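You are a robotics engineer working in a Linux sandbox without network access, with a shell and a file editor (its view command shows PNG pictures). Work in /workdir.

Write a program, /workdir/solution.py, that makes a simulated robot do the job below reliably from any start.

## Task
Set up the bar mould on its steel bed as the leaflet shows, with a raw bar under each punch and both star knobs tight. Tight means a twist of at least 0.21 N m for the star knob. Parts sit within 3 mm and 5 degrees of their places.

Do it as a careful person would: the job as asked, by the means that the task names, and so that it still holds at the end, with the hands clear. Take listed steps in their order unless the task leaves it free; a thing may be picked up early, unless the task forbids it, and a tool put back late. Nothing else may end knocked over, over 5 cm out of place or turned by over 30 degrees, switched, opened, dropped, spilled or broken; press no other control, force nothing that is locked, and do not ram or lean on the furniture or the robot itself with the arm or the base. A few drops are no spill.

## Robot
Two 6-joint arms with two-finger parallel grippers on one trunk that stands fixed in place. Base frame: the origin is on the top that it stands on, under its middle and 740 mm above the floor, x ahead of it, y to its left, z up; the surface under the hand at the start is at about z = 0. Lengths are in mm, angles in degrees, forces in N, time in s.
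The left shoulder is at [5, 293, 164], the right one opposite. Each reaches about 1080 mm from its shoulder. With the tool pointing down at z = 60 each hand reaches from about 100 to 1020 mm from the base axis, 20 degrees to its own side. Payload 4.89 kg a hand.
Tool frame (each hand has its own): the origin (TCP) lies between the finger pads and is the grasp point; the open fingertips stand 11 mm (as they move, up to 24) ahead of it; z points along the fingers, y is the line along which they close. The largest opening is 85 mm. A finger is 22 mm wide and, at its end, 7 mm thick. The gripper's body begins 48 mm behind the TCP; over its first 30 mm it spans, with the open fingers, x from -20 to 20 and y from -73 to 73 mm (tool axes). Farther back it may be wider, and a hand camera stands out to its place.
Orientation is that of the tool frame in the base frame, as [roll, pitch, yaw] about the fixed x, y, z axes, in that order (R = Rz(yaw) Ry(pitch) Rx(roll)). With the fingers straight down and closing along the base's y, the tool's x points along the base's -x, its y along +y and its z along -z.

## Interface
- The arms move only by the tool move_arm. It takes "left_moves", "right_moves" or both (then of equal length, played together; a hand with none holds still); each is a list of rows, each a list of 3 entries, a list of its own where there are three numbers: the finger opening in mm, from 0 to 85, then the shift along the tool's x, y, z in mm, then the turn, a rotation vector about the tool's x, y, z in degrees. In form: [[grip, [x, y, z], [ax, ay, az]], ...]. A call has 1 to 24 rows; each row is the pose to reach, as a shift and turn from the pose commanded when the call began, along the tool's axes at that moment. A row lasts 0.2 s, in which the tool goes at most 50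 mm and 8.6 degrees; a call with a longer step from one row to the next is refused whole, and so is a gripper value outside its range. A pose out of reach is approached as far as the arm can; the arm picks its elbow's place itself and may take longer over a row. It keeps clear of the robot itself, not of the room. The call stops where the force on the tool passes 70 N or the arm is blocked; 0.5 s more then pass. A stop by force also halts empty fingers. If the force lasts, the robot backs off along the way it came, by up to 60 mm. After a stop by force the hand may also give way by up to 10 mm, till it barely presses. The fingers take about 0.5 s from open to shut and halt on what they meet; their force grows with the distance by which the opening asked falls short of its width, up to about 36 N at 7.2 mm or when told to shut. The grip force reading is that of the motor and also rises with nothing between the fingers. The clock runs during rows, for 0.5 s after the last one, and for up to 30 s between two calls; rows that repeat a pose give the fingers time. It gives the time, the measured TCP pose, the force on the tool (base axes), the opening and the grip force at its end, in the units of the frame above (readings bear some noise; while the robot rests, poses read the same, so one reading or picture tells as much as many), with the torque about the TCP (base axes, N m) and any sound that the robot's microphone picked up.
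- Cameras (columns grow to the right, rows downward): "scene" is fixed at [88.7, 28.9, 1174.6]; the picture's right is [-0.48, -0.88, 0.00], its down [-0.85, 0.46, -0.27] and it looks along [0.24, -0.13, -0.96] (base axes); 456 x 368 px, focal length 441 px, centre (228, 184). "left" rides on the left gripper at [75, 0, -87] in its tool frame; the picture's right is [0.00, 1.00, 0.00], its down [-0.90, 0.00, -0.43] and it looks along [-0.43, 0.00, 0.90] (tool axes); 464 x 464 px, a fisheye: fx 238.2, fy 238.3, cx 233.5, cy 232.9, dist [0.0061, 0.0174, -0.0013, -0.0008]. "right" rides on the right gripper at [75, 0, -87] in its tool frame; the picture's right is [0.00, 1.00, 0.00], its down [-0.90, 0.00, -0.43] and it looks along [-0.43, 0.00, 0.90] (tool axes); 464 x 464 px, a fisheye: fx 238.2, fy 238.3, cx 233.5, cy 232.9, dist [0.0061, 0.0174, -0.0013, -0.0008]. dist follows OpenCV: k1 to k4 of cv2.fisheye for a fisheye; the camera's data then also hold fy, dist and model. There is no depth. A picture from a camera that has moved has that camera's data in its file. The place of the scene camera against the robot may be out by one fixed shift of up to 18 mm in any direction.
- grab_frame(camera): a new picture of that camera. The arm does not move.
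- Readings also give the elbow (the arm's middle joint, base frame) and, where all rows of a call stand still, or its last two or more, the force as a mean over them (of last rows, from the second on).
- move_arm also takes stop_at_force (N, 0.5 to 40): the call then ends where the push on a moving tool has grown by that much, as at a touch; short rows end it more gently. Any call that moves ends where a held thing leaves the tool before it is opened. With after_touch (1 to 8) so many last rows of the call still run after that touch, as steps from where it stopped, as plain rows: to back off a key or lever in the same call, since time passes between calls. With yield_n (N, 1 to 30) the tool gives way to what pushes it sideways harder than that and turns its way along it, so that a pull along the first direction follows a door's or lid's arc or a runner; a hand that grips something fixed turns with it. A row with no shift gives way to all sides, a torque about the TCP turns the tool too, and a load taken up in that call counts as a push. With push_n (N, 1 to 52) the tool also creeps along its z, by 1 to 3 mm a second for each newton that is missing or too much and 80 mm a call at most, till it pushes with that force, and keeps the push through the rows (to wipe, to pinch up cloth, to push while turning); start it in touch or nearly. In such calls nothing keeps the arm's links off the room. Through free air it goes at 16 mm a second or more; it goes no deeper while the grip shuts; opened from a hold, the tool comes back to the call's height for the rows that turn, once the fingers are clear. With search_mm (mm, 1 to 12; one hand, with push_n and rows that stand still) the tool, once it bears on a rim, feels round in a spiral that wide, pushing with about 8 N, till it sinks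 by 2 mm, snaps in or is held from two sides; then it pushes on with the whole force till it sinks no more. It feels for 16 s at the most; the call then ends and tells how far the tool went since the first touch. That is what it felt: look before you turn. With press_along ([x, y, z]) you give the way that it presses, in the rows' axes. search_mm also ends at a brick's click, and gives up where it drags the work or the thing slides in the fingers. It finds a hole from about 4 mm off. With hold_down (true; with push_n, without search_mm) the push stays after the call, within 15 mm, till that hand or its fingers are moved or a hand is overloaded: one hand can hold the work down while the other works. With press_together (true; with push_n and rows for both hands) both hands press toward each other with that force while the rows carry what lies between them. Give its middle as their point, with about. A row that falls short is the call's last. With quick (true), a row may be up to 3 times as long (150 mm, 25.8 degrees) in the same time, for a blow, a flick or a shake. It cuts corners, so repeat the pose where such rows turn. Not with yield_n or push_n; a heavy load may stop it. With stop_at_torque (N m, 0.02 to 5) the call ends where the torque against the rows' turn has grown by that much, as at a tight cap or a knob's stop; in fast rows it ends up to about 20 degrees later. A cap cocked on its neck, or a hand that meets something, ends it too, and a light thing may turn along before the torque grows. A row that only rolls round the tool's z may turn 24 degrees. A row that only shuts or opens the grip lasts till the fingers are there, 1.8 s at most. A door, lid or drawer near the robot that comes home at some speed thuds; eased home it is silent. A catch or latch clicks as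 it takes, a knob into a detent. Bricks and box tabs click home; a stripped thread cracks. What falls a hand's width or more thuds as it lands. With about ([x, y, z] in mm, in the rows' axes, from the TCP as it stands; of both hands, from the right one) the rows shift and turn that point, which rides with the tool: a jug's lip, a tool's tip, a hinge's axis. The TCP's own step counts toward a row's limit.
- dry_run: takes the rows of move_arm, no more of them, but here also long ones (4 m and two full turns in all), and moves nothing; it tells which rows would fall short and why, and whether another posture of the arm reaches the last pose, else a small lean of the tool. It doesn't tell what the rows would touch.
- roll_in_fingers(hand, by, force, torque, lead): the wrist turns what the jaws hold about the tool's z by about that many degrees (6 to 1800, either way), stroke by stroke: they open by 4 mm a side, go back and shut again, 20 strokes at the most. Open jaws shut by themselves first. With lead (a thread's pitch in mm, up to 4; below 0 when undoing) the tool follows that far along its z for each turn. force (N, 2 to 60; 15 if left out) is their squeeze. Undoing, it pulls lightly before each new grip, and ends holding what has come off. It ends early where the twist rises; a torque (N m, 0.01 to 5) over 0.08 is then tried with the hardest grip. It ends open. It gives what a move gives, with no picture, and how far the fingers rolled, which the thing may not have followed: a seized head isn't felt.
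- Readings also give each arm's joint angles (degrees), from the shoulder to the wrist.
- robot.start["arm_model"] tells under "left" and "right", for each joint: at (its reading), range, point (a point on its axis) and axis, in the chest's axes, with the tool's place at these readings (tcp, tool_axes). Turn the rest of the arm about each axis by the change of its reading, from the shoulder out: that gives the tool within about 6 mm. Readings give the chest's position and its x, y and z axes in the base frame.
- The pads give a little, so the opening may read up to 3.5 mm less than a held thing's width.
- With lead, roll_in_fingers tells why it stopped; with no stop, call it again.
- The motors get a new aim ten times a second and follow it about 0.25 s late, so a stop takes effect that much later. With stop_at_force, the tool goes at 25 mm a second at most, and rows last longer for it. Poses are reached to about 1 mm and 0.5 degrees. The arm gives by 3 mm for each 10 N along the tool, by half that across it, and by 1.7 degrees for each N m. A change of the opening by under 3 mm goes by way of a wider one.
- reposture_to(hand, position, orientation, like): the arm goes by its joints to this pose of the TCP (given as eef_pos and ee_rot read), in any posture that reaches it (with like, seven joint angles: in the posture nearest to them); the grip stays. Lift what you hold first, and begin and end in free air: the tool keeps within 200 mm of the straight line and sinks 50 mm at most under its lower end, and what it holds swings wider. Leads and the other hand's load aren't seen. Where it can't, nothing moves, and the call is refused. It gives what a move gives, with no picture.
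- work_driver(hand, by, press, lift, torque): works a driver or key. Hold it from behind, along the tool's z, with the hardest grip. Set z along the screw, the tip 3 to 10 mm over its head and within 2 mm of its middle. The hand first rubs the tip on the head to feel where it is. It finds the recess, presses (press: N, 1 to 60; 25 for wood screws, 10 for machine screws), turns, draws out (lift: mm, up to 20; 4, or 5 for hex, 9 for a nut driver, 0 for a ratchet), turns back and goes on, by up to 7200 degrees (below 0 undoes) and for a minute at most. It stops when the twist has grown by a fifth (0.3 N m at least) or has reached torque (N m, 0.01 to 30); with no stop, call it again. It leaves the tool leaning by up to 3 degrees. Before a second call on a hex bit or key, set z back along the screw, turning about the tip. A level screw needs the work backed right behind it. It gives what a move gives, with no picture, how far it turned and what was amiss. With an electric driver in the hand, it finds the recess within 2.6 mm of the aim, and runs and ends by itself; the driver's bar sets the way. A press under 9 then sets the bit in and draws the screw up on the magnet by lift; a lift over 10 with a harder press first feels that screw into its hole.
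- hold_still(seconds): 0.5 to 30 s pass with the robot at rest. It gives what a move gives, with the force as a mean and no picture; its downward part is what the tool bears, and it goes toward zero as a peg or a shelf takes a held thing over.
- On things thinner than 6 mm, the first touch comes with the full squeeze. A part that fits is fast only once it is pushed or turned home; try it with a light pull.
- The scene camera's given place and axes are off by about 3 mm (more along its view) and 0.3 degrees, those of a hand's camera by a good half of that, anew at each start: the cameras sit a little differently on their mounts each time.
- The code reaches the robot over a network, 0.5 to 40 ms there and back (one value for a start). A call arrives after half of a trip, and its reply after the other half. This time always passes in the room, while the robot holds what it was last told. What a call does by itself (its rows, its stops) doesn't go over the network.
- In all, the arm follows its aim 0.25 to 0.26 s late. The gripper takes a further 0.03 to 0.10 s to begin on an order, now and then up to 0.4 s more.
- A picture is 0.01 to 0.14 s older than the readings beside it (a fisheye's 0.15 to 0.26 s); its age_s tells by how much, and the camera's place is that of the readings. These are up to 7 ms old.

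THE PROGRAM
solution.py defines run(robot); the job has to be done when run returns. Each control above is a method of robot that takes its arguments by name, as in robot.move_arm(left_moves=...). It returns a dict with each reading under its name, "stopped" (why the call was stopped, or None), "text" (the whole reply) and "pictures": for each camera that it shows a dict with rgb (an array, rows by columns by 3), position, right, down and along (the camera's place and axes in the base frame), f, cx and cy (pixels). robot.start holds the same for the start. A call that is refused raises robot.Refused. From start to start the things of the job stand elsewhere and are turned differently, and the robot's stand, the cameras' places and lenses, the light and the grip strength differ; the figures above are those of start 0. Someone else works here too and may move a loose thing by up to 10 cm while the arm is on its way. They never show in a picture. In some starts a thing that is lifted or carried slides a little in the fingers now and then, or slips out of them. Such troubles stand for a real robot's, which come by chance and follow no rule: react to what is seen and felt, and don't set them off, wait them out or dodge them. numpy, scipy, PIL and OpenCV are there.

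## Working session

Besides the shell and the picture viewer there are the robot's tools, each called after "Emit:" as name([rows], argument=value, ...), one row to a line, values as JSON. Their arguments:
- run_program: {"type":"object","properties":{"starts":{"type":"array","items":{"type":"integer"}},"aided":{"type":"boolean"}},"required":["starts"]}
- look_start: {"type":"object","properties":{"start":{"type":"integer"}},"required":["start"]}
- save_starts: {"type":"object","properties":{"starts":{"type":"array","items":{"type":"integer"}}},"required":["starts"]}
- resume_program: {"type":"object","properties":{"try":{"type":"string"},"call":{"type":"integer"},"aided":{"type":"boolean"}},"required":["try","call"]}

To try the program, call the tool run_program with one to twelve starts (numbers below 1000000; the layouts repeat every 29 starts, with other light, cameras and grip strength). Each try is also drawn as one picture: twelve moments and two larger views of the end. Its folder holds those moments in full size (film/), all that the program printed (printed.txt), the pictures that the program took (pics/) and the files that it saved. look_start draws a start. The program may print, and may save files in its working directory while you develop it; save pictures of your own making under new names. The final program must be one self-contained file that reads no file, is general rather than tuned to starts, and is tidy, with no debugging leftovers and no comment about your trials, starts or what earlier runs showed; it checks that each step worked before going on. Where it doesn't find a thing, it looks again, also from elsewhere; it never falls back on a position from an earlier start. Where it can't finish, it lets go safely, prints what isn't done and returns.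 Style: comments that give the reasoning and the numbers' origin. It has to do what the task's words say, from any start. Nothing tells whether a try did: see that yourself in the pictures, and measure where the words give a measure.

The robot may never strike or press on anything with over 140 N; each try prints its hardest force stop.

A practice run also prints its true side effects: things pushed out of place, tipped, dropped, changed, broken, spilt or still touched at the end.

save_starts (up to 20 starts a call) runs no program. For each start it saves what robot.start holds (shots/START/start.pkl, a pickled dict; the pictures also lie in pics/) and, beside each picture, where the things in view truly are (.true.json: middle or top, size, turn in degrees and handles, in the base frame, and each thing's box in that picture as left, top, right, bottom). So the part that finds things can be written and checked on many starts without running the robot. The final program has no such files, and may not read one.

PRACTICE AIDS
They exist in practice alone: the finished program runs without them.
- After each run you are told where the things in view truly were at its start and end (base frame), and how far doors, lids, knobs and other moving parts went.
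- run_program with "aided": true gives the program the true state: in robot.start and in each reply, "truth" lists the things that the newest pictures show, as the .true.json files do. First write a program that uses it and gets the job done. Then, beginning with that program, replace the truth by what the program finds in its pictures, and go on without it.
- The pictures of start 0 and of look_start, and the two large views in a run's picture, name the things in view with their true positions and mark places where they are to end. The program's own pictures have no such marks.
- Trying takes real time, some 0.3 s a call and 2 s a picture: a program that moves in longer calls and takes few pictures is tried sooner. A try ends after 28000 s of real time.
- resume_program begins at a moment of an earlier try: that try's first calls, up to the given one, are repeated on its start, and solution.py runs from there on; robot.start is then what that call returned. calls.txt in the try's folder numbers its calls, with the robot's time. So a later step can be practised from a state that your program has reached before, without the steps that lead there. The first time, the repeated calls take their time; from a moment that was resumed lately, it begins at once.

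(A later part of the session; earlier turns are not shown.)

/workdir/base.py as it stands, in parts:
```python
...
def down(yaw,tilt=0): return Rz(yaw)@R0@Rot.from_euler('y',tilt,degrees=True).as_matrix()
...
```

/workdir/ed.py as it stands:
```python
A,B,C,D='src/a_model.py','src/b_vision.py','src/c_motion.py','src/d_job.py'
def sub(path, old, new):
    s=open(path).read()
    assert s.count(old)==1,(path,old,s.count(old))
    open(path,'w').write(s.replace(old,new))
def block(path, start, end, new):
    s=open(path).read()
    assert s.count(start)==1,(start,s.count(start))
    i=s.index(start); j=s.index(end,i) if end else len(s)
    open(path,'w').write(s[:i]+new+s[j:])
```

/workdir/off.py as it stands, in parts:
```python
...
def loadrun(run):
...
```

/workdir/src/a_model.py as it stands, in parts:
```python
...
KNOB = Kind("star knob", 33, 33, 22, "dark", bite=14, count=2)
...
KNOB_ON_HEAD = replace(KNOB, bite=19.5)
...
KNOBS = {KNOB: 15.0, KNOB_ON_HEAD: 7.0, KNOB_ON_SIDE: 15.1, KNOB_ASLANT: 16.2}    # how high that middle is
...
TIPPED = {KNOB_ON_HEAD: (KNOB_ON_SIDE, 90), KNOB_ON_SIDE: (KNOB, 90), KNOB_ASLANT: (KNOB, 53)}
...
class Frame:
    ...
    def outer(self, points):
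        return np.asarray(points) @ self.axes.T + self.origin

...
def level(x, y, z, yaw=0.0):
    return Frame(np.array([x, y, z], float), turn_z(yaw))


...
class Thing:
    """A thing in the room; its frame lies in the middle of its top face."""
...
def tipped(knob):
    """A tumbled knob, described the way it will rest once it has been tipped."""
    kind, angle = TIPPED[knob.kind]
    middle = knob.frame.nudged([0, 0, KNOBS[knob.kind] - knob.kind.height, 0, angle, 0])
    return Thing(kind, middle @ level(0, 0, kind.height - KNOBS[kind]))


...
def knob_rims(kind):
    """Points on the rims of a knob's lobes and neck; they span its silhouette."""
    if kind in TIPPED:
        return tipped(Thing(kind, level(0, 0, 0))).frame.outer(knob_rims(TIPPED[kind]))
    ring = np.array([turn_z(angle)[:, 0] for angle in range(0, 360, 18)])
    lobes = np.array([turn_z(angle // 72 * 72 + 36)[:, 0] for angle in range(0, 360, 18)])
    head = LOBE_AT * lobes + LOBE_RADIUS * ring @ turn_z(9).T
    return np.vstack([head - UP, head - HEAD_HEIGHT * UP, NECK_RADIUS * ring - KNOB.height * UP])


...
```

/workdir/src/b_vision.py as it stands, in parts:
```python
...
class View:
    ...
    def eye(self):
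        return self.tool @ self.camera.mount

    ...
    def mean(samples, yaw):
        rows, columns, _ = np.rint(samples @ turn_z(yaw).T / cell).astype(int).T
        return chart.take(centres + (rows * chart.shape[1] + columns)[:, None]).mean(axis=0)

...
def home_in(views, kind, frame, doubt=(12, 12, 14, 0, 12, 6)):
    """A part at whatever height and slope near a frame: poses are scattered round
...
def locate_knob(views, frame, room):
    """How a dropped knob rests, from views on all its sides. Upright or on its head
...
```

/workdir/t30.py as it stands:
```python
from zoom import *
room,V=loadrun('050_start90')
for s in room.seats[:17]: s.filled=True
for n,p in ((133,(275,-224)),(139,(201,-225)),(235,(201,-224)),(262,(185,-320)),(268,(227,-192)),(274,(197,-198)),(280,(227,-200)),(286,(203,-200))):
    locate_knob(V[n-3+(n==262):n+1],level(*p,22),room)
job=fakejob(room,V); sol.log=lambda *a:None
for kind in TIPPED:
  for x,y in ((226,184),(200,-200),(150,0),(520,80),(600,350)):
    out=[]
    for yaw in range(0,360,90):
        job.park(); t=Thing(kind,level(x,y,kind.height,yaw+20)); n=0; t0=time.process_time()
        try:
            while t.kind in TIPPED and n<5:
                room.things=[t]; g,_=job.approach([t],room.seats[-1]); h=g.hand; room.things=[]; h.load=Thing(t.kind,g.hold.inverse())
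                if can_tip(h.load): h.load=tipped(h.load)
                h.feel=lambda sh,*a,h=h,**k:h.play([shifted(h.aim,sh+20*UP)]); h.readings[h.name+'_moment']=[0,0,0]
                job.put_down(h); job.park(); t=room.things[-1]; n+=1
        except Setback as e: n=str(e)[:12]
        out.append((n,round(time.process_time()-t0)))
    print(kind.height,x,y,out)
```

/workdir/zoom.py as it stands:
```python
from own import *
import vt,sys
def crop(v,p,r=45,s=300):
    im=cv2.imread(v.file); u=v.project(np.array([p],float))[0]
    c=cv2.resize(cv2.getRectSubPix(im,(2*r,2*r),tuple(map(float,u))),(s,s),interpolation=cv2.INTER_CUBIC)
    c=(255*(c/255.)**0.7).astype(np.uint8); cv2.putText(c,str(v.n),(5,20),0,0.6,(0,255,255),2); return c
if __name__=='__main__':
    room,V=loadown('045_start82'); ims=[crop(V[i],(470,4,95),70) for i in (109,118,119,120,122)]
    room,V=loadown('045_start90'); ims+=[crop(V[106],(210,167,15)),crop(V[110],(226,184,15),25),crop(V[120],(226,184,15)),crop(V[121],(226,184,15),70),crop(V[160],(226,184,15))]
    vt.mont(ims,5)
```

```bash
cd /workdir && sed -n 1,400p src/d_job.py
```

```text
# ----------------------------------------------------------- choosing grips

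HOVER = 75.0    # from here the hand's camera has a whole part in view
# Plain grips come first, then leaning ones, then shallow ones for parts in a tight spot:
# the tool's tilts, the shares of the full bite, and the cost up to which they will do.
GRIP_STYLES = (([0], [1], 15), ([-15, 15, -30, 30], [1], 30), ([0, -20, 20, -40], [0.7, 0.4], np.inf))


@dataclass
class Grip:
    """One way to take hold of a thing."""
    hand: Hand
    thing: Thing
    hold: Frame    # the tool, seen from the part
    opening: float
    cost: float

    def pose(self, above=0.0):
        return self.hand.pose_of(self.thing.frame @ self.hold.raised(above))


def seatings(hand, hold, seat, obstacles):
    """The tool frames, seen from the bed, that bring a part so held into its seat,
    each after its cost. All parts but the blocks fit more than one way round."""
    kind, bed = seat.kind, hand.room.bed
    if kind is KNOB and hold.axes[2, 2] > -0.995:
        return    # it has to turn about the tool's z
    for spin in {KNOB: range(0, 360, 30), BLOCK: [0]}.get(kind, (0, 180)):
        tool = seat.frame @ level(0, 0, 0, spin) @ hold
        lowest = (bed @ tool).raised(seat.drop)
        gap = box_gap(lowest.inner(obstacles), gripper_boxes(kind.width + 6))
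        posture = Posture(hand.side, lowest)
        if gap > 0.1 and all(hand.room.arm_gap(p) > MARGIN for p in (posture, Posture(hand.side, lowest.raised(60)))):
            if kind is not KNOB or 125 < posture.twist < 163:    # a whole stroke must fit in the wrist's range
                yield 4 / max(gap, 1) + abs(posture.twist) / 200, tool


def can_tip(load):
    """Whether a hand can put a tumbled knob down on its next rest, leaning by 45 degrees at most."""
    return tipped(load).frame.axes[2, 2] < -0.7


def grips(hands, thing, seat, tilts=(), depths=(1.0,)):
    """The ways to grip a thing with room for the fingers and the arm."""
    kind, room = thing.kind, hands[0].room
    obstacles = room.obstacles(but=thing)
    # Off the middle a part may pivot, but its near end must show well to the camera;
    # a fallen one is taken near an end, which leaves the middle to the other hand.
    best_offset = -15 if kind is seat.kind else -60
    offsets = [d for d in range(-75, 76, 15) if abs(d) < kind.length / 2 - 3]
    ways = list(product(range(0, 360, 36 if kind is KNOB else 180), offsets, tilts, depths))
    if kind in TIPPED:    # 4 mm off its middle, the fingertips clear the table both before and after the tipping
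        ways = [(heading, -4 * sign, tilt * sign, depth) for heading, sign in ((0, 1), (180, -1))
                for tilt, depth in [(TIPPED[kind][1] / 2, 1), *product(tilts, depths)]]
    for heading, offset, tilt, depth in ways:
        tips = [offset, 0, 11 * np.sin(np.radians(abs(tilt))) - depth * kind.bite]
        hold = level(0, 0, 0, heading).nudged([*tips, 0, tilt, 0]) @ FINGERS_DOWN.raised(fingertip(kind.width))
        tool, hover = thing.frame @ hold, thing.frame @ hold.raised(HOVER)
        gap, play = max((min(box_gap(tool.inner(obstacles), gripper_boxes(kind.width + 2 * play)), play), play)
                        for play in (9 if thing.astray else 6, 4, 3, 2, 1.5))
        opening = kind.width + 2 * play
        above = min(box_gap((thing.frame @ hold.raised(z)).inner(obstacles), gripper_boxes(opening))
                    for z in (HOVER / 2, HOVER))
        lowest = tool.outer(lattice((-11, 11), (-opening / 2 - 7, opening / 2 + 7), [fingertip(opening)]))[:, 2].min()
        if min(gap, lowest) < 0.3 or above < 3:
            continue
        for hand in hands:
            if min(room.arm_gap(Posture(hand.side, frame)) for frame in (tool, hover)) < MARGIN:
                continue
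            pose = hand.pose_of(tool)
            cost = (abs(offset - best_offset) / 15 + abs(tilt) / 8 + 10 * (1 - depth) + 8 / gap + 20 / above
                    + max(0, -hand.side * pose[1]) / 60)
            if kind is seat.kind:    # a hold that doesn't suit the seat means putting the part down again
                cost += min((effort + abs(hand.pose_of(room.bed @ put)[5] - pose[5]) / 120
                             for effort, put in seatings(hand, hold, seat, obstacles)), default=40)
            elif kind in TIPPED and not can_tip(Thing(kind, hold.inverse())):
                cost += 40
            yield Grip(hand, thing, hold, opening, cost)


def by_cost(candidates):
    return sorted(candidates, key=lambda grip: grip.cost)


# ------------------------------------------------------------------ the job

TIGHT = 0.27          # the task's 0.21 N m, and twice the scatter of a reading
FIRM = 0.38           # aimed at for a reserve; a weak grip slips over the lobes before that
STROKE = 288.0        # four lobes of a knob, so that each new grip sits like the last
SEATED = 1.7          # a hand that ends this near its goal has brought its part all the way
PROBE = 34.0          # fingers this far over a seat clear a part that hangs on the mould's rim
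HALF_SQUEEZE = 4.5    # paste is soft: the fingers are asked to shut only this far past its width
FINGER_ROOM = 24.0    # beside a part: a finger's 13 mm, its play and the scatter of a sighting
PATIENCE = 8          # setbacks in a row after which the job is given up
HANDY = (200, -220), (540, 220)    # corners of the area that both hands reach with ease


class Job:
    def __init__(self, robot):
        self.robot, self.room, readings = robot, Room(), dict(robot.start)
        self.hands = [Hand(name, robot, readings, self.room) for name in SIDE]
        self.hands[0].other, self.hands[1].other = self.hands[::-1]
        self.tried = []    # the grips that were begun for the seat in hand
        self.calibrated = False
        self.twists = [0.0, 0.0]    # what the knobs withstood when last tried

    @property
    def tight(self):
        return min(self.twists) > TIGHT

    # ---- finding things

    def sweep(self, hand, shift=0.0):
        """Views of the hand's half of the table, all from above the leaflet's top.
        The arm's links stay within the width of its foot, and so off any wall."""
        views = []
        for x, y, z, pitch in ((570, 290, 310, 0), (480, 80, 310, 0), (290, 120, 270, -30), (370, 300, 300, -20)):
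            hand.go(downward(x - shift, (y - shift) * hand.side, z, 180, pitch))
            views.append(hand.look())
        hand.go(hand.parks[0])
        return views

    def peer(self, hand):
        """Views into the table's corners: beside the leaflet, the arm's foot and the mast."""
        views = []
        for x, y, z, turn in ((620, 380, 200, 0), (420, 460, 200, 0), (260, 460, 200, 0), (160, 200, 200, 0),
                              (330, 200, 200, 90), (330, 0, 200, -90)):
            if way := hand.route(downward(x, y * hand.side, z, 180 + turn * hand.side)):
                hand.go(*way)
                views.append(hand.look())
        hand.travel(hand.parks[0])
        return views

    def bed_view(self, hand, heading):
        """The pose from which a hand has the whole bed in view, and its load is clear of the studs."""
        hang = hand.load.face[:, 2].max() if hand.load else 0
        return hand.pose_of(level(*self.room.bed.origin, heading) @ level(-40, 0, max(145, 120 + hang)) @ FINGERS_DOWN)

    def circle_bed(self, hand):
        """Views of the bed from its four sides."""
        views, poses = [], [self.bed_view(hand, self.room.bed.yaw + yaw) for yaw in range(0, 360, 90)]
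        hand.make_room(*poses)
        for pose in sorted(poses, key=lambda pose: -hand.side * pose[5]):
            if way := hand.route(pose):
                hand.go(*way)
                views.append(hand.look())
        return views

    def first_survey(self, shift):
        """Find the walls, the leaflet and the bed, and calibrate the cameras; gives the views."""
        room = self.room
        for hand in sorted(self.hands, key=lambda hand: -hand.side * hand.aim[1]):
            hand.go(hand.parks[0])
        views = [view for hand in self.hands for view in self.sweep(hand, shift)]
        room.corner, room.sheet = find_corner(views), find_leaflet(views)
        beds = search(views, BED, BED.height, room.area, cell=3)
        room.bed = beds[0].frame if beds and room.sheet else None
        if room.bed is None:
            raise Setback("the bed or the leaflet was not seen")
        close = [view for hand in self.hands[::-1] for view in self.circle_bed(hand)]
        room.bed = calibrate(views + close, room.bed)
        log("bed", room.bed.origin, room.bed.yaw, np.array([agreement([view], BED, room.bed) for view in close]), "sheet", room.sheet.origin, room.sheet.yaw, room.corner)
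        # A bed that was moved meanwhile fits with two of its four sides at best.
        self.calibrated = len(close) > 3 and agreement(close, BED, room.bed) > 0.65
        if not self.calibrated:
            raise Setback("the views of the bed don't agree")
        return views

    def survey(self, setbacks):
        """Take stock from above; after more than one setback, from other places too."""
        if self.room.bed:
            self.free_hands()
            self.park()
        shift = 15.0 * (setbacks % 3)
        if self.calibrated:
            views = [view for hand in self.hands for view in self.sweep(hand, shift)]
            if setbacks > 1:
                views += [view for hand in self.hands for view in self.peer(hand)]
        else:
            views = self.first_survey(shift)
        self.take_stock(views)

    def take_stock(self, views):
        """List the loose parts. One that has moved may lie anyhow, and gets a closer look."""
        room, before = self.room, self.room.things
        room.things = search(views, RACK, RACK.height, room.area, least=0.3)[:1]
        log("stock rack", [(*t.frame.origin.astype(int).tolist(), round(t.frame.yaw), round(float(t.score), 2)) for t in room.things])
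        for kind in PARTS:
            if wanted := len(room.empty_seats(kind)):
                found = [thing for thing in find_parts(views, kind, room) if not room.over_bed(thing)]
                log("stock", kind.name, [(*t.frame.origin.astype(int).tolist(), round(t.frame.yaw), round(float(t.score), 2)) for t in found])
                found.sort(key=lambda thing: 0.15 * len(self.tries_at(thing)) - thing.score)
                room.things += found[:wanted]
        for kind in PARTS:
            unmoved = [thing for thing in room.loose(kind)
                       if any(alike(thing, old) for old in before or room.things) and not self.tries_at(thing)]
            if kind in LONG_PARTS:
                self.find_strays(views, kind, unmoved)
            elif room.fitted(CLAMP):    # from above, knobs score about 0.75 and shadows 0.4
                self.find_stray_knobs(views, [knob for knob in unmoved if knob.score > 0.55])

    def find_strays(self, views, kind, unmoved):
        """Look for a kind's other loose parts in what the known ones leave free of the views."""
        room, found = self.room, []
        for _ in range(len(room.empty_seats(kind)) - len(unmoved)):
            known = unmoved + found + room.fitted(kind)
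            masked = [view.without(known) for view in views]
            if (hint := find_stray(masked, kind, room)) is None:
                break
            close = [view.without(known) for view in self.look_round(hint.frame)]
            thing = locate(nearest(masked + close, hint.frame, 6), kind, hint.frame)
            if thing.score < 0.3:
                break
            thing.astray = not alike(thing, Thing(thing.kind, room.rests(thing.kind, thing.frame)[-1]))
            log("  FOUND", thing.kind.width, thing.frame.origin.round(), thing.astray)
            for seat in room.empty_seats(kind):    # it may have fallen into place; a touch will tell
                ends = (room.bed @ seat.frame).inner(thing.frame.outer(lattice((-50, 50), [0], [0])))
                if thing.kind is kind and abs(abs(ends) - [50, 0, 0]).max() < 4:
                    seat.filled, seat.guided = True, False
                    break
            else:
                found.append(thing)
        if found:
            room.things = [thing for thing in room.things if thing.kind.name != kind.name] + unmoved + found

    def find_stray_knobs(self, views, unmoved):
        """Look for the other loose knobs: on the mould, then wherever something dark shows on the table."""
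        room = self.room
        room.things = [thing for thing in room.things if thing.kind not in KNOBS] + unmoved

        def sightings():
            close = [view.without(room.fitted(KNOB) + unmoved) for view in self.circle_bed(self.hands[0])]
            self.park()
            yield from by_score(locate_knob(close, hint.frame, room) for hint in knob_hints_on_mould(close, room))[:1]
            for hint in search(views, KNOB, KNOB.height, room.area, least=0.2):
                if not room.over_bed(hint) and all(dist(hint.frame.origin, knob.frame.origin) > 25
                                                   for knob in room.loose(KNOB)):
                    yield locate_knob(nearest(views + self.look_round(hint.frame), hint.frame), hint.frame, room)

        knobs = (knob for knob in sightings() if knob.score > 0.35)    # close up, knobs score 0.5 and shadows 0.25
        while len(room.loose(KNOB)) < len(room.empty_seats(KNOB)) and (knob := next(knobs, None)):
            log("  FOUND", ["up", "head", "side", "slant"][list(KNOBS).index(knob.kind)], knob.frame.origin.round(), round(knob.frame.yaw), knob.score, knob.astray)
            if seat := room.stud_under(knob):
                seat.filled, seat.guided = True, False
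            else:
                room.things.append(knob)

    def look_round(self, frame):
        """Close views of a place from four sides."""
        hand, views = max(self.hands, key=lambda hand: hand.side * frame.origin[1]), []
        for x, y in ((50, 70), (-50, 70), (-50, -70), (50, -70)):
            eye = level(*frame.origin[:2], 150, frame.yaw).outer([x, y, 0])
            tools = (level(*eye, heading) @ level(-75, 0, 0) @ FINGERS_DOWN for heading in (180, 90, 270, 0))
            if way := next(filter(None, (hand.route(hand.pose_of(tool)) for tool in tools)), None):
                hand.go(*way)
                views.append(hand.look())
        hand.travel(hand.parks[0])
        return views

    def tries_at(self, thing):
        return [grip for grip in self.tried if dist(grip.thing.frame.origin, thing.frame.origin) < 25]

    def sight(self, hand, thing, kind):
        """Measure afresh, from where the hand is, how and where a part lies."""
        view = hand.look()
        if (thing.astray or thing.kind in TIPPED) and coverage(view, thing.kind, thing.frame) > 0.5:
            return    # one view can only confirm what several have shown
        ways = [measure(view, shape, frame) for shape in shapes(kind) for frame in self.room.rests(shape, thing.frame)]
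        seen = max(ways, key=lambda way: way.score + 0.1 * (way.kind is thing.kind))
        if seen.score < 0.6:
            raise Setback(f"the {kind.name} is not where it was seen")
        thing.kind, thing.frame = seen.kind, seen.frame

    def watch_bed(self, hand, heading):
        """Look down on the bed, which is loose and may have moved; gives the view."""
        room = self.room
        for _ in range(3):
            pose = self.bed_view(hand, heading)
            pose = self.bed_view(hand, heading - 25 * np.fix(hand.posture_at(pose).twist / 160))
            hand.make_room(pose, hand.aim)
            hand.travel(pose)
            view = hand.look()
            frame, good = fit([view], BED, room.bed, (2, 2, 0.01, 0.01, 0.01, 2), (6, 3, 2))
            log("  bed", room.bed.inner(frame.origin), frame.yaw - room.bed.yaw, good)
            if np.nanmean([*good[1::2], 0.5]) > 0.55 and np.nanmax([*good[::2], 0]) > 0.4:
                x, y, _ = room.bed.inner(frame.origin)
                change = np.array([x, y, 0, wrap(frame.yaw - room.bed.yaw)])
                slight = (abs(change) < (1, 1, 1, 0.5)).all()    # as likely to be noise as to be real
                room.bed = room.bed @ level(*change * (0.5 if slight else 1))
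                return view
            self.find_bed(hand)
        raise Setback("the bed was not seen")

    def find_bed(self, hand):
        """Find the bed again after it was moved."""
        log("  BED MOVED")
        hand.go(at_least(hand.aim, 150))
        hand.make_room(downward(380, 0, 280, 180))
        hand.travel(downward(380, 0, 280, 180))
        beds = search([hand.look()], BED, BED.height, self.room.area, least=0.3, cell=3)
        if not beds:
            raise Setback("the bed was not seen")
        x, y, z = beds[0].frame.origin
        self.room.bed = level(x, y, z, self.room.bed.yaw + wrap(beds[0].frame.yaw - self.room.bed.yaw, 180))
        self.room.bed, _ = fit(self.circle_bed(hand), BED, self.room.bed)

    # ---- taking and giving

    def approach(self, things, seat, near=None):
        """Bring a hand over one of the things, ready for the best grip that it can reach.

        Gives the grip, and whether it is so like the one called near that the hand stayed."""
        def change(grip):
            return 3 * (grip.hand is not near.hand) + leg_length(grip.pose(HOVER), near.hand.aim) / 100 if near else 0

        def repetition(grip):    # what has failed is better tried another way
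            return sum(1 + 5 * (leg_length(old.pose(), grip.pose()) < 40) for old in self.tries_at(grip.thing))

        candidates = []
        for tilts, depths, limit in GRIP_STYLES:
            candidates += [replace(grip, cost=grip.cost + change(grip) + repetition(grip))
                           for thing in things for grip in grips(self.hands, thing, seat, tilts, depths)]
            worthwhile = (grip for grip in by_cost(candidates) if grip.cost < limit
                          and grip.hand.park_clear_of(grip.pose(HOVER), grip.pose()) is not None)
            for grip in islice(worthwhile, 30):
                hand, hover = grip.hand, grip.pose(HOVER)
                grip.cost = np.inf
                stays = near and change(grip) < 0.6
                if not stays:
                    hand.make_room(hover, grip.pose())
                hand.set_grip(grip.opening)
                if way := hand.route(hover, then=[grip.pose()]):
                    if not stays:
                        hand.go(*way)
                    return grip, stays
        raise NoGrip(f"no {seat.kind.name} was found within reach")

    def choices(self, seat):
        """The loose parts for a seat; one that has fallen onto others has to go first."""
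        things = self.room.loose(seat.kind)
        return [thing for thing in things if thing.astray] or things

    def take(self, things, seat):
        """Pick up one of these parts for this seat; gives the hand that holds it."""
        grip, _ = self.approach(things, seat)
        try:
            for _ in range(4):    # the close look can show that another grip is needed
                self.sight(grip.hand, grip.thing, seat.kind)
                grip, ready = self.approach([grip.thing], seat, near=grip)
                if ready:
                    self.close_on(grip)
                    self.room.things.remove(grip.thing)
                    grip.hand.go(shifted(grip.hand.aim, HOVER * UP), pace=12)
                    return grip.hand
            raise Setback(f"no steady grip was found on the {seat.kind.name}")
        finally:
            self.tried.append(grip)

    def close_on(self, grip):
        hand, thing, kind = grip.hand, grip.thing, grip.thing.kind
        log("  grip", hand.name, grip.hold.origin, grip.pose(), grip.opening, hand.readings["clock"])
        clear = kind.bite + 4 + max(LOOSE_TOP - thing.frame.origin[2], 0)
        hand.line_up(grip.pose(clear))
        lowest = grip.pose(-2 if kind.height < 10 else 0)    # a flat plate is gripped right on its ground
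        touched = hand.feel(lowest[:3] - grip.pose(clear)[:3], 7, step=5)
        if touched and hand.pose[2] > grip.pose()[2] + 2.5 + 2 * thing.astray:
            raise Setback(f"the fingers met something beside the {kind.name}")
        if kind is KNOB:    # it is going to turn about the TCP
            hand.line_up(grip.pose())
        hand.set_grip(kind.width - HALF_SQUEEZE if kind.name == RAW.name else 0.0)
        if kind is RAW and hand.width < RAW.width - 2:    # it lies on its side
            hand.set_grip(RAW.height - HALF_SQUEEZE)
        log("  closed", hand.width, hand.reading("grip_force"), hand.pose - grip.pose())
        # The pads centre the part and turn it their way; along them it stays where it lay.
        place = thing.frame.inner(hand.tool.origin)
        place -= grip.hold.axes[:, 1] * (grip.hold.axes[:, 1] @ place)
        # One that keeps being missed is taken as it comes, to be gripped again in the open.
        astray, fallen = thing.astray or len(self.tries_at(thing)) > 1, kind not in PARTS
        if thing.astray or fallen:    # off the ground it squares up between the pads, one way or the other
            hand.rise(12)
        sideways = abs(hand.width + 1 - kind.height) < abs(hand.width + 1 - kind.width)
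        if sideways and kind in TOPPLED and (thing.astray or fallen or kind is RAW):
            kind, place, astray = TOPPLED[kind], place - (kind.width - kind.height) * UP, kind is not RAW
        load = hand.load = Thing(kind, Frame(place, grip.hold.axes).inverse(), astray=astray)
        load.ends = self.ends_in_hand(hand, hand.look())
        log("  held", load.ends, hand.width)
        if not hand.holds or (abs(load.ends[0]) > 4 and not astray):
            hand.load = None
            raise Setback(f"the fingers missed the {kind.name}")

    def ends_in_hand(self, hand, view):
        """How the held part's ends show: first the one that the camera sees best."""
        if hand.load.kind in KNOBS:
            return np.zeros(2)
        ends = end_places(view, hand.load.kind, view.tool @ hand.load.frame)
        ends = ends if hand.load.frame.axes[0, 0] > 0 else -ends[::-1]
        return ends[::-1] if np.isnan(ends[0]) else ends

    def hand_over(self, giver, seat):
        """Right a part that lay on its side: the hands meet at a right angle."""
```

```bash
cd /workdir && sed -n 400,790p src/d_job.py
```

```text
        """Right a part that lay on its side: the hands meet at a right angle."""
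        log("  HANDOVER")
        taker, kind = giver.other, seat.kind
        pose = downward(400, 0, 260, 180, roll=45 * giver.side)
        giver.make_room(pose)
        giver.travel(pose)
        middle = giver.tool @ giver.load.frame @ level(0, 0, -kind.width / 2)
        top = max((middle.nudged([0, 0, 0, roll, 0, 0]) for roll in (-90, 90)), key=lambda frame: frame.axes[2, 2])
        thing = Thing(kind, top @ level(0, 0, kind.height / 2))

        def reach():
            for grip in by_cost(grips([taker], thing, seat, [0])):
                if abs(grip.pose()[0] - pose[0]) > 44:    # the width of a gripper's links, and a little
                    taker.set_grip(grip.opening)
                    if way := taker.route(grip.pose(HOVER), then=[grip.pose()]):
                        taker.go(*way)
                        return grip
            raise Setback(f"the {taker.name} hand can't take the {kind.name} over")

        reach()
        thing = measure(taker.look(), kind, thing.frame, (8, 4, 0.01, 0.01, 0.01, 8))
        if thing.score < 0.5:
            raise Setback(f"the {kind.name} was not seen in the {giver.name} hand")
        self.close_on(reach())
        giver.let_go()
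        giver.go(shifted(giver.aim, -HOVER * giver.tool.axes[:, 2]), pace=12)
        return taker

    def free_patches(self, hand):
        """The poses, handiest first, that stand the held part on bare table, with
        room for the fingers beside it and the arm over it when it is fetched again."""
        room, kind, obstacles = self.room, hand.load.kind, self.room.obstacles()
        taken = KDTree(obstacles[:, :2])
        spots = [Thing(kind, level(x, y, kind.height, yaw)) for x, y, yaw in
                 product(range(150, 661, 25), range(-500, 501, 25), range(0, 360, 45))]
        poses = {spot: hand.pose_of(spot.frame @ hand.load.frame.inverse()) for spot in spots
                 if room.on_table(spot.face).all() and taken.query(spot.face[:, :2])[0].min() > FINGER_ROOM}

        def bother(spot):
            pose = poses[spot]
            return leg_length(hand.aim, pose) + 3 * dist(pose[:2], np.clip(pose[:2], *HANDY))

        for spot in sorted(poses, key=bother):
            pose = poses[spot]
            if min(room.arm_gap(hand.posture_at(p)) for p in (pose, downward(*pose[:2], 30, 180))) < 2 * MARGIN:
                continue
            if kind in TIPPED and len({grip.hand for grip in grips(self.hands, spot, room.seats[-1])}) < 2:
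                continue    # where both hands seem able to tip it, one really is
            if box_gap(pose_frame(pose).inner(obstacles), gripper_boxes(kind.width + 6)) > 3:
                yield pose

    def put_down(self, hand):
        """Stand what the hand holds on the table.

        A touch far too early means that something lies there, or that the part hangs
        askew. If it comes again elsewhere, a move away from the low end lays the part level."""
        kind, bump, drag = hand.load.kind, None, 0.0
        for pose in islice((pose for pose in self.free_patches(hand) if not drag or dist(pose[:2], bump) > 60), 20):
            along = turn_z(pose[5])[:, 0]
            above = at_least(shifted(pose, -drag * along), 150)
            if not (hand.make_room(pose, above) and (way := hand.route(above, then=[pose]))):
                continue
            hand.go(*way)
            hand.feel((pose[2] - above[2] - 20) * UP, 6, step=4)
            height = hand.pose[2] - pose[2]
            log("  put down", pose, hand.pose - pose, hand.reading("moment"))
            if height > kind.bite + 3:    # more than it can have slid down in the fingers
                if not drag:
                    bump, drag = pose[:2], np.copysign(height, np.cross(hand.reading("moment"), UP) @ along)
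                    hand.go(above)
                    continue
                hand.feel(pose[:3] - hand.aim[:3], 25)
            self.room.things.append(Thing(kind, self.room.rests(kind, hand.tool @ hand.load.frame)[0]))
            hand.let_go()
            hand.rise(HOVER)
            return
        raise Setback(f"there is no free place for the {kind.name}")

    def tip_over(self, hand):
        """Put a tumbled knob down. Gripped leaning one way and let go leaning the other, it comes nearer to upright."""
        if can_tip(hand.load):
            hand.load = tipped(hand.load)
        self.put_down(hand)
        self.park()
        frame = self.room.things.pop().frame    # it may have rolled
        self.room.things.append(locate_knob(self.look_round(frame), frame, self.room))

    def unblock(self, things):
        """Set aside the loose part that lies closest to these, if it leaves no room for the fingers."""
        neighbours = [(cdist(thing.face[:, :2], other.face[:, :2]).min(), other) for thing in things
                      for other in self.room.things if other is not thing and other.kind is not RACK]
        for gap, other in sorted(neighbours, key=lambda neighbour: neighbour[0]):
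            if gap < FINGER_ROOM and (seats := self.room.empty_seats(other.kind)):
                with suppress(NoGrip):
                    self.put_down(self.take([other], seats[0]))
                    return

    # ---- fitting

    def insert(self, hand, seat):
        """Bring the held part into its seat as far as the fingers can go."""
        kind, room = seat.kind, self.room
        ways = [(cost + abs(hand.pose_of(room.bed @ tool)[5] - hand.aim[5]) / 120, tool)
                for cost, tool in seatings(hand, hand.load.frame.inverse().raised(1), seat, room.obstacles())]
        if not ways:
            raise Setback(f"the {kind.name} needs another grip")
        tool = min(ways, key=lambda way: way[0])[1].raised(-1)
        self.watch_bed(hand, (room.bed @ tool).yaw)
        above = hand.pose_of(room.bed @ tool.raised(seat.travel + 18))
        hand.make_room(above, hand.aim)
        hand.travel(at_least(above, hand.aim[2]))
        early = hand.feel((above[2] - hand.aim[2]) * UP, 7, step=5)
        slide = self.ends_in_hand(hand, hand.look()) - hand.load.ends
        log("  slide", slide, hand.width, early)
        # A slide down is felt. One of under 3.5 mm along may be the light on a chamfer; if not, it is felt out.
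        if early or abs(slide[0]) > 3.5 or hand.feel(-13 * UP, 7, step=5):
            raise Setback(f"the {kind.name} slid in the fingers")
        for aside in ((0, 0), (0, 0), (1, 0), (-1, 0), (0, 0.8), (0, -0.8), (2, 0), (-2, 0)):
            home = hand.pose_of(room.bed @ level(*aside, 0) @ tool)
            hand.line_up(at_least(home, hand.aim[2]))
            log("  lined", hand.pose - home)
            if self.sink(hand, seat, home[2]):
                return home
            hand.rise(max(home[2] + seat.travel + 5 - hand.aim[2], 6))
        raise Setback(f"the {kind.name} did not go in")

    def sink(self, hand, seat, home_z):
        """Lower the held part, harder only once it has entered; tells whether it got down."""
        goal = home_z + seat.drop
        for force in (7, 12, 12):
            hand.feel((goal - hand.aim[2] - (0 if seat.drop else 2)) * UP, force, step=2.5)
            log("  insert", hand.pose[2] - goal, bool(hand.readings["stopped"]))
            if seat.kind is KNOB:    # its bore is plain for the first 2.7 mm
                return hand.pose[2] < goal + seat.travel - 1 and self.catch_thread(hand)
            if hand.pose[2] < goal + SEATED:
                return True
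            if hand.pose[2] > home_z + seat.travel - 6:
                return False
        return hand.pose[2] < goal + seat.kind.bite + 2    # it may have slid down in the fingers; a touch will tell

    def catch_thread(self, hand):
        """Give the held knob its first stroke; a light pull tells whether it has caught."""
        start = hand.aim
        if hand.screw(STROKE, 0.25, 13, press=1) > STROKE - 1:
            hand.play([shifted(hand.aim, 4.5 * UP)] * 4)
            log("  pull", hand.reading("force"))
            if hand.reading("force")[2] < -4:    # friction on the stud makes 3 N at most
                hand.play([shifted(hand.aim, -3.5 * UP)])
                return True
        hand.go(shifted(start, UP))
        return False

    def run_down(self, hand, home):
        """Screw the knob down till just over the clamp: tightened alone, it would tip the clamp."""
        hand.load = None
        while (angle := min((hand.aim[2] - home[2] - 0.4) * 360 / PITCH, STROKE)) > 30:
            hand.set_grip(KNOB.width + 12)
            hand.screw(-STROKE, 1.0, 23)
            hand.set_grip(0.0)
            if hand.screw(angle, TIGHT, 20) < STROKE - 1:
                break
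        hand.set_grip(KNOB.width + 12)

    def grip_on_stud(self, hand, seat, height, stroke):
        """Grip a knob that sits that far over its seat, with room in the wrist for that stroke."""
        knob = lobe_turn(self.watch_bed(hand, hand.aim[5]), self.room.bed @ seat.frame.raised(height))
        poses = [hand.pose_of(knob @ level(0, 0, fingertip(KNOB.width) - KNOB.bite, yaw) @ FINGERS_DOWN)
                 for yaw in range(0, 360, 36)]
        pose = min(poses, key=lambda pose: abs(hand.posture_at(pose).twist - stroke / 2))
        hand.set_grip(KNOB.width + 12)
        hand.travel(shifted(pose, 30 * UP))
        if hand.feel(-30 * UP, 7, step=5):
            raise Setback("the fingers met something beside the star knob")
        hand.line_up(pose)
        hand.set_grip(0.0)
        if abs(hand.width - KNOB.width) > 4:
            seat.filled = seat.checked = False
            raise Setback("a star knob is not on its stud")

    def screw_home(self, hand, seat):
        """Screw down a knob that the fingers lost on its stud."""
        height = self.height_at(hand, seat, 0)
        self.grip_on_stud(hand, seat, height, STROKE)
        home = shifted(hand.aim, -height * UP)
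        if height > 3 and not self.catch_thread(hand):
            seat.filled = False
            hand.load = Thing(KNOB, FINGERS_DOWN.raised(fingertip(KNOB.width) - KNOB.bite).inverse())
            raise Setback("the star knob's thread did not catch")
        self.run_down(hand, home)
        hand.rise(30)
        seat.guided = True

    def take_up(self, hand, seat):
        """Turn a knob on by half a millimetre at most; gives the twist that it withstood at first.

        The twist is read at rest between small steps: after a stop by torque the
        wrist springs back, which could undo the knob."""
        self.grip_on_stud(hand, seat, 0, STROKE / 2)
        twists = [0.0]
        for count in range(14):
            hand.screw(7 if count < 6 or max(twists) > TIGHT / 2 else 18, 2 * FIRM, 4)
            twists.append(hand.reading("moment")[2])
            if twists[-1] > FIRM:
                break
        log("  twist", len(twists) - 1, round(max(twists[:8]), 2), round(max(twists), 2))
        hand.set_grip(KNOB.width + 12)
        hand.rise(30)
        return max(twists[:8])    # the pads creep by up to half a lobe before they hold

    def tighten(self):
        """Tighten the knobs by turns, so that the clamp stays level."""
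        hand = self.lowest_first()[0]
        for _ in range(15):
            self.twists = [self.take_up(hand, seat) for seat in self.room.seats if seat.kind is KNOB]
            if self.tight:
                return
        raise Setback("the star knobs did not get tight")

    def fingertips_at(self, hand, frame):
        """The pose that puts the shut fingers on a frame's origin, along its x."""
        poses = [hand.pose_of(frame @ level(0, 0, fingertip(0), yaw) @ FINGERS_DOWN) for yaw in (0, 180)]
        return min(poses, key=lambda pose: abs(pose[5] - hand.aim[5]) + 360 * (abs(hand.posture_at(pose).twist) > 155))

    def height_at(self, hand, seat, end):
        """Feel with shut fingers how far one end of a part stands too high. Over
        a raw bar the thin fingertips reach only 4 mm into the channel."""
        top = self.room.bed @ seat.frame.raised(max(WALL.height - 4 - seat.frame.origin[2], 0))
        reach = 30 if seat.kind is CLAMP else 55    # pressed beyond the punches, the clamp would tip
        pose = self.fingertips_at(hand, top @ level(reach * end, 0, 0))
        hand.set_grip(0.0)
        hand.travel(shifted(pose, PROBE * UP))
        hand.feel(-(PROBE if seat.kind is RAW else PROBE + 4) * UP, 7, step=4)
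        height = hand.pose[2] - pose[2]
        hand.go(shifted(pose, PROBE * UP))
        log("  probe", height)
        return height

    def nudge(self, hand, seat, end):
        """Ease in an end that hangs on the mould's rim: centre it between the
        fingers, then push it off the end block."""
        log("  nudge", end)
        kind, bed = seat.kind, self.room.bed
        pinch = self.fingertips_at(hand, bed @ seat.frame @ level(60 * end, 0, max(seat.drop - kind.bite, 1.5)))
        hand.travel(shifted(pinch, PROBE * UP))
        hand.set_grip(kind.width + 12)
        hand.feel(-PROBE * UP, 5)
        hand.set_grip(kind.width - 3)
        hand.set_grip(kind.width + 6)
        hand.rise(PROBE)
        hand.set_grip(0.0)
        beyond = level(end * (kind.length / 2 + 35), seat.frame.origin[1], WALL.height + 2.5)
        push = self.fingertips_at(hand, bed @ beyond)
        hand.travel(shifted(push, 45 * UP))
        hand.feel(-45 * UP, 5, step=5)
        hand.feel(-end * 26 * bed.axes[:, 0], 4, step=2)    # the fingers' edge comes 2 mm past the end's place
        hand.go(shifted(hand.aim, 4 * end * bed.axes[:, 0]))
        hand.rise(45)

    def press_home(self, hand, seat):
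        """Help down a part that was let go short of its seat; tells whether both ends got there."""
        for attempt in range(4):
            heights = {end: self.height_at(hand, seat, end) for end in (-1, 1)}
            if max(heights.values()) < 2.2:
                return True
            if 0 < attempt < 3 and seat.kind in (*PLATES, RAW, PUNCH):    # the touch alone often does it
                self.nudge(hand, seat, max(heights, key=heights.get))
        return False

    def shows(self, hand, seat):
        """Look from above whether a seat has its part."""
        share = coverage(self.watch_bed(hand, hand.aim[5]), seat.kind, self.room.bed @ seat.frame)
        log("  shows", share)
        return share > 0.3

    def fill(self, seat):
        """Fetch a part and fit it."""
        try:
            hand = self.take(self.choices(seat), seat)
        except NoGrip:
            self.unblock(self.choices(seat))
            hand = self.take(self.choices(seat), seat)
        for _ in range(4):    # out of a tight spot, two quarter turns, and one to spare
            if hand.load.kind in TIPPED:
                self.tip_over(hand)
            elif hand.load.astray:
                self.put_down(hand)
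            else:
                break
            self.tried = []
            hand = self.take(self.room.things[-1:], seat)
        else:
            raise Setback(f"the {seat.kind.name} did not come to stand")
        if hand.load.kind is not seat.kind:
            hand = self.hand_over(hand, seat)
        home = self.insert(hand, seat)
        seat.filled, seat.guided = True, seat.kind is KNOB or hand.pose[2] < home[2] + SEATED
        if seat.kind is KNOB:
            self.run_down(hand, home)
        else:
            hand.let_go()
        hand.rise(seat.kind.bite + 24)

    def check(self, seat):
        """Make sure, by touch and by eye, that a fitted part sits in its place."""
        hand = self.lowest_first()[0]
        if seat.kind is KNOB and not seat.guided:
            self.screw_home(hand, seat)
        seat.filled = seat.checked = (seat.guided or self.press_home(hand, seat)) and self.shows(hand, seat)
        if not seat.checked:
            raise Setback(f"the {seat.kind.name} is not in its place")
        self.tried = []

    # ---- the whole

    def lowest_first(self):
        return sorted(self.hands, key=lambda hand: hand.aim[2])

    def free_hands(self):
        """Back out of whatever was going on, and put down what is still held."""
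        for hand in self.hands:
            if hand.load and not hand.holds:
                hand.load = None
            if not hand.load and hand.width > hand.grip + 1.5:
                hand.set_grip(min(hand.width + 6, OPEN))
            if hand.aim[2] < 140:
                hand.go(at_least(hand.aim, min(hand.aim[2] + 50, 140)), pace=12)
        for hand in self.hands:
            if hand.load:
                self.put_down(hand)

    def park(self):
        for hand in self.lowest_first():
            hand.travel(hand.parks[0])
            hand.set_grip(OPEN)

    def work(self):
        """Do the steps in order; after a setback, look afresh and go on from there."""
        setbacks, informed = 0, False
        while not self.tight and setbacks < PATIENCE:
            seat = next((seat for seat in self.room.seats if not seat.checked), None)
            try:
                if not informed:
                    self.survey(setbacks)
                    informed = True
                log("SEAT", seat.kind.name if seat else "tighten", self.hands[0].readings["clock"], round(time.time() - T0), round(time.process_time()))
                if seat is None:
                    self.tighten()
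                else:
                    if not seat.filled:
                        self.fill(seat)
                    self.check(seat)
                setbacks = 0
            except Exception as trouble:    # a refused call or a senseless picture needs a fresh look, too
                print("Setback:", trouble)
                log("SETBACK", trouble)
                setbacks, informed = setbacks + 1, False

    def leave(self):
        """End with empty hands, high over the table."""
        for last in (False, False, True):
            try:
                for hand in self.hands:
                    if last and hand.load:    # no free patch was found: it goes on whatever is below
                        hand.feel(-hand.aim[2] * UP, 6)
                        hand.let_go()
                if self.room.bed:
                    self.free_hands()
                    self.park()
                return
            except (Setback, self.robot.Refused) as trouble:
                print("Setback:", trouble)
        print("Not done: parking the hands.")


def run(robot):
    job = Job(robot)
    job.work()
    job.leave()
    missing = [seat.kind.name for seat in job.room.seats if not seat.checked]
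    if missing:
        print("Not done: fitting", ", ".join(missing))
    if job.tight:
        print("The mould is set up; its knobs withstand {:.2f} and {:.2f} N m.".format(*job.twists))
    else:
        print("Not done: tightening the star knobs.")
    log("SEAT DONE", job.hands[0].readings["clock"], round(time.time() - T0))
```

```bash
cd /workdir && cat build.sh && ./build.sh dev.py && cat > t31.py <<'E'
from zoom import *
room,V=loadrun('050_start90')
for s in room.seats[:17]: s.filled=True
for k in KNOBS:
    r=knob_rims(k); print(k.height,r.min(0).round(1),r.max(0).round(1),r[-20:].mean(0).round(1))
n,p=133,(275,-224)
vs=V[n-3:n+1]
for v in vs: print(v.eye.origin.round())
locate_knob(vs,level(*p,22),room)
print(home_in(vs,KNOB,level(*p,22),(5,5,8,0,0,90)))
for yaw in (0,36):
  print(home_in(vs,KNOB_ON_HEAD,level(*p,22,yaw),(3,3,0,0,0,90)))
E
OMP_NUM_THREADS=1 timeout 570 python3 t31.py
```

```text
#!/bin/bash
# ./build.sh [dev]  -> solution.py
cd /workdir; cat src/[a-e]_*.py > solution.py; cp solution.py sol.py
[ -n "$1" ] && cat "$@" >> solution.py
python3 -m py_compile solution.py
22 [-16.9 -16.4 -22. ] [15.  16.4 -1. ] [ -0.   0. -22.]
22 [ -5.1 -16.4 -30. ] [15.9 16.4  1.9] [ -5.1   0.  -15. ]
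32 [-15.  -16.4 -31.9] [ 6.  16.4  0. ] [-15.    0.  -16.9]
34 [-17.4 -16.4 -34. ] [13.8 16.4 -0.7] [-12.    0.  -26.8]
[ 262. -139.  239.]
[ 189. -211.  239.]
[ 290. -307.  239.]
[ 359. -238.  240.]
  knob [ 275.26 -223.95   20.  ] 0.0 [(1, 276.9, -214.9, 22.0, -98, 0.49), (3, 276.7, -224.9, 34.0, 9, 0.31), (0, 275.4, -224.4, 22.0, -135, 0.28), (2, 272.1, -226.8, 32.0, -114, 0.26)]
Thing(kind=Kind(name='star knob', length=33, width=33, height=22, colour='dark', bite=14, count=2), frame=Frame(origin=array([ 275.26, -223.95,   20.  ]), axes=array([[ 0.99, -0.16,  0.  ],
       [ 0.16,  0.99,  0.  ],
       [ 0.  ,  0.  ,  1.  ]])), score=np.float32(0.35998753), astray=False, ends=None)
Thing(kind=Kind(name='star knob', length=33, width=33, height=22, colour='dark', bite=19.5, count=2), frame=Frame(origin=array([ 276.81, -214.98,   22.  ]), axes=array([[-0.15,  0.99,  0.  ],
       [-0.99, -0.15, -0.  ],
       [-0.  ,  0.  ,  1.  ]])), score=np.float32(0.48666948), astray=False, ends=None)
Thing(kind=Kind(name='star knob', length=33, width=33, height=22, colour='dark', bite=19.5, count=2), frame=Frame(origin=array([ 268.7 , -231.06,   22.  ]), axes=array([[ 0.69, -0.73,  0.  ],
       [ 0.73,  0.69,  0.  ],
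       [ 0.  ,  0.  ,  1.  ]])), score=np.float32(0.46734467), astray=False, ends=None)
```

```bash
cd /workdir && cat > e.py <<'E'
from ed import *
sub(A,"""        return tipped(Thing(kind, level(0, 0, 0))).frame.outer(knob_rims(TIPPED[kind]))
""","""        after = tipped(Thing(kind, level(0, 0, 0)))
        return after.frame.outer(knob_rims(after.kind))
""")
sub(D,"for _ in range(4):    # out of a tight spot","for _ in range(5):    # out of a tight spot")
sub(D,'''"""Put a tumbled knob down. Gripped leaning one way and let go leaning the other, it comes nearer to upright."""''',
'''"""Put a tumbled knob down nearer to upright: it was gripped leaning one way, and is let go leaning back."""''')
E
PYTHONPATH=. python3 e.py && ./build.sh dev.py && OMP_NUM_THREADS=1 timeout 570 python3 t30.py
```

```text
  knob [ 275.26 -223.95   20.  ] 0.0 [(1, 275.3, -224.1, 22.0, 119, 0.63), (3, 276.7, -224.9, 34.0, 9, 0.31), (0, 275.4, -224.4, 22.0, -135, 0.28), (2, 272.1, -226.8, 32.0, -114, 0.26)]
  knob [ 196.47 -227.08   25.66] 0.0 [(2, 199.0, -228.0, 32.0, -135, 0.44), (3, 197.0, -227.5, 34.0, 139, 0.3), (1, 197.4, -225.3, 22.0, -79, 0.28), (0, 197.6, -228.6, 22.0, -65, 0.27)]
  knob [ 201.37 -224.22   22.5 ] 0.0 [(0, 201.4, -224.1, 22.0, 84, 0.63), (2, 200.8, -224.1, 32.0, -168, 0.45), (3, 202.4, -223.6, 34.0, 11, 0.39), (1, 200.8, -224.7, 22.0, 5, 0.33)]
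  knob [ 186.74 -320.9    20.  ] 0.0 [(3, 187.7, -320.6, 34.0, 26, 0.53), (2, 189.0, -319.6, 32.0, 43, 0.41), (1, 185.3, -322.6, 22.0, 138, 0.37), (0, 187.4, -320.1, 22.0, 18, 0.36)]
  knob [ 222.93 -191.07   21.42] 0.0 [(3, 223.4, -192.0, 34.0, 124, 0.52), (2, 223.5, -190.9, 32.0, 159, 0.4), (0, 223.1, -191.1, 22.0, -4, 0.35), (1, 224.4, -194.7, 22.0, 160, 0.32)]
  knob [ 201.28 -198.61   24.53] 0.0 [(3, 201.5, -199.4, 34.0, 31, 0.51), (2, 201.5, -198.8, 32.0, 1, 0.38), (1, 199.4, -201.2, 22.0, -6, 0.38), (0, 201.0, -199.2, 22.0, -45, 0.35)]
  knob [ 223.66 -197.82   21.7 ] 0.0 [(3, 223.4, -197.9, 34.0, 101, 0.53), (2, 223.5, -197.5, 32.0, 142, 0.38), (1, 223.4, -201.0, 22.0, -8, 0.37), (0, 223.6, -197.5, 22.0, -46, 0.34)]
  knob [ 206.36 -202.07   20.46] 0.0 [(3, 206.6, -201.7, 34.0, 33, 0.51), (2, 207.0, -201.2, 32.0, -5, 0.38), (1, 204.7, -203.7, 22.0, -79, 0.37), (0, 206.5, -201.5, 22.0, 105, 0.34)]
22 226 184 [(2, 3), (3, 5), (3, 5), (2, 3)]
22 200 -200 [(2, 3), (2, 3), (3, 5), (2, 5)]
22 150 0 [(2, 3), (3, 5), (3, 5), (2, 3)]
22 520 80 [(3, 5), (2, 4), (3, 5), (3, 5)]
22 600 350 [(3, 5), (3, 5), (2, 3), (3, 6)]
32 226 184 [(1, 2), (2, 4), (2, 4), (1, 2)]
32 200 -200 [(1, 2), (1, 2), (2, 4), (1, 2)]
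32 150 0 [(1, 2), (2, 3), (2, 3), (1, 2)]
32 520 80 [(2, 4), (1, 2), (2, 4), (2, 5)]
32 600 350 [(2, 4), (2, 3), (1, 2), (2, 3)]
34 226 184 [(1, 2), (1, 2), (1, 2), (1, 2)]
34 200 -200 [(1, 2), (1, 1), (1, 2), (1, 2)]
34 150 0 [(1, 2), (1, 2), (1, 2), (1, 2)]
34 520 80 [(1, 2), (1, 2), (1, 2), (1, 2)]
34 600 350 [(2, 3), (2, 3), (1, 1), (1, 1)]
```

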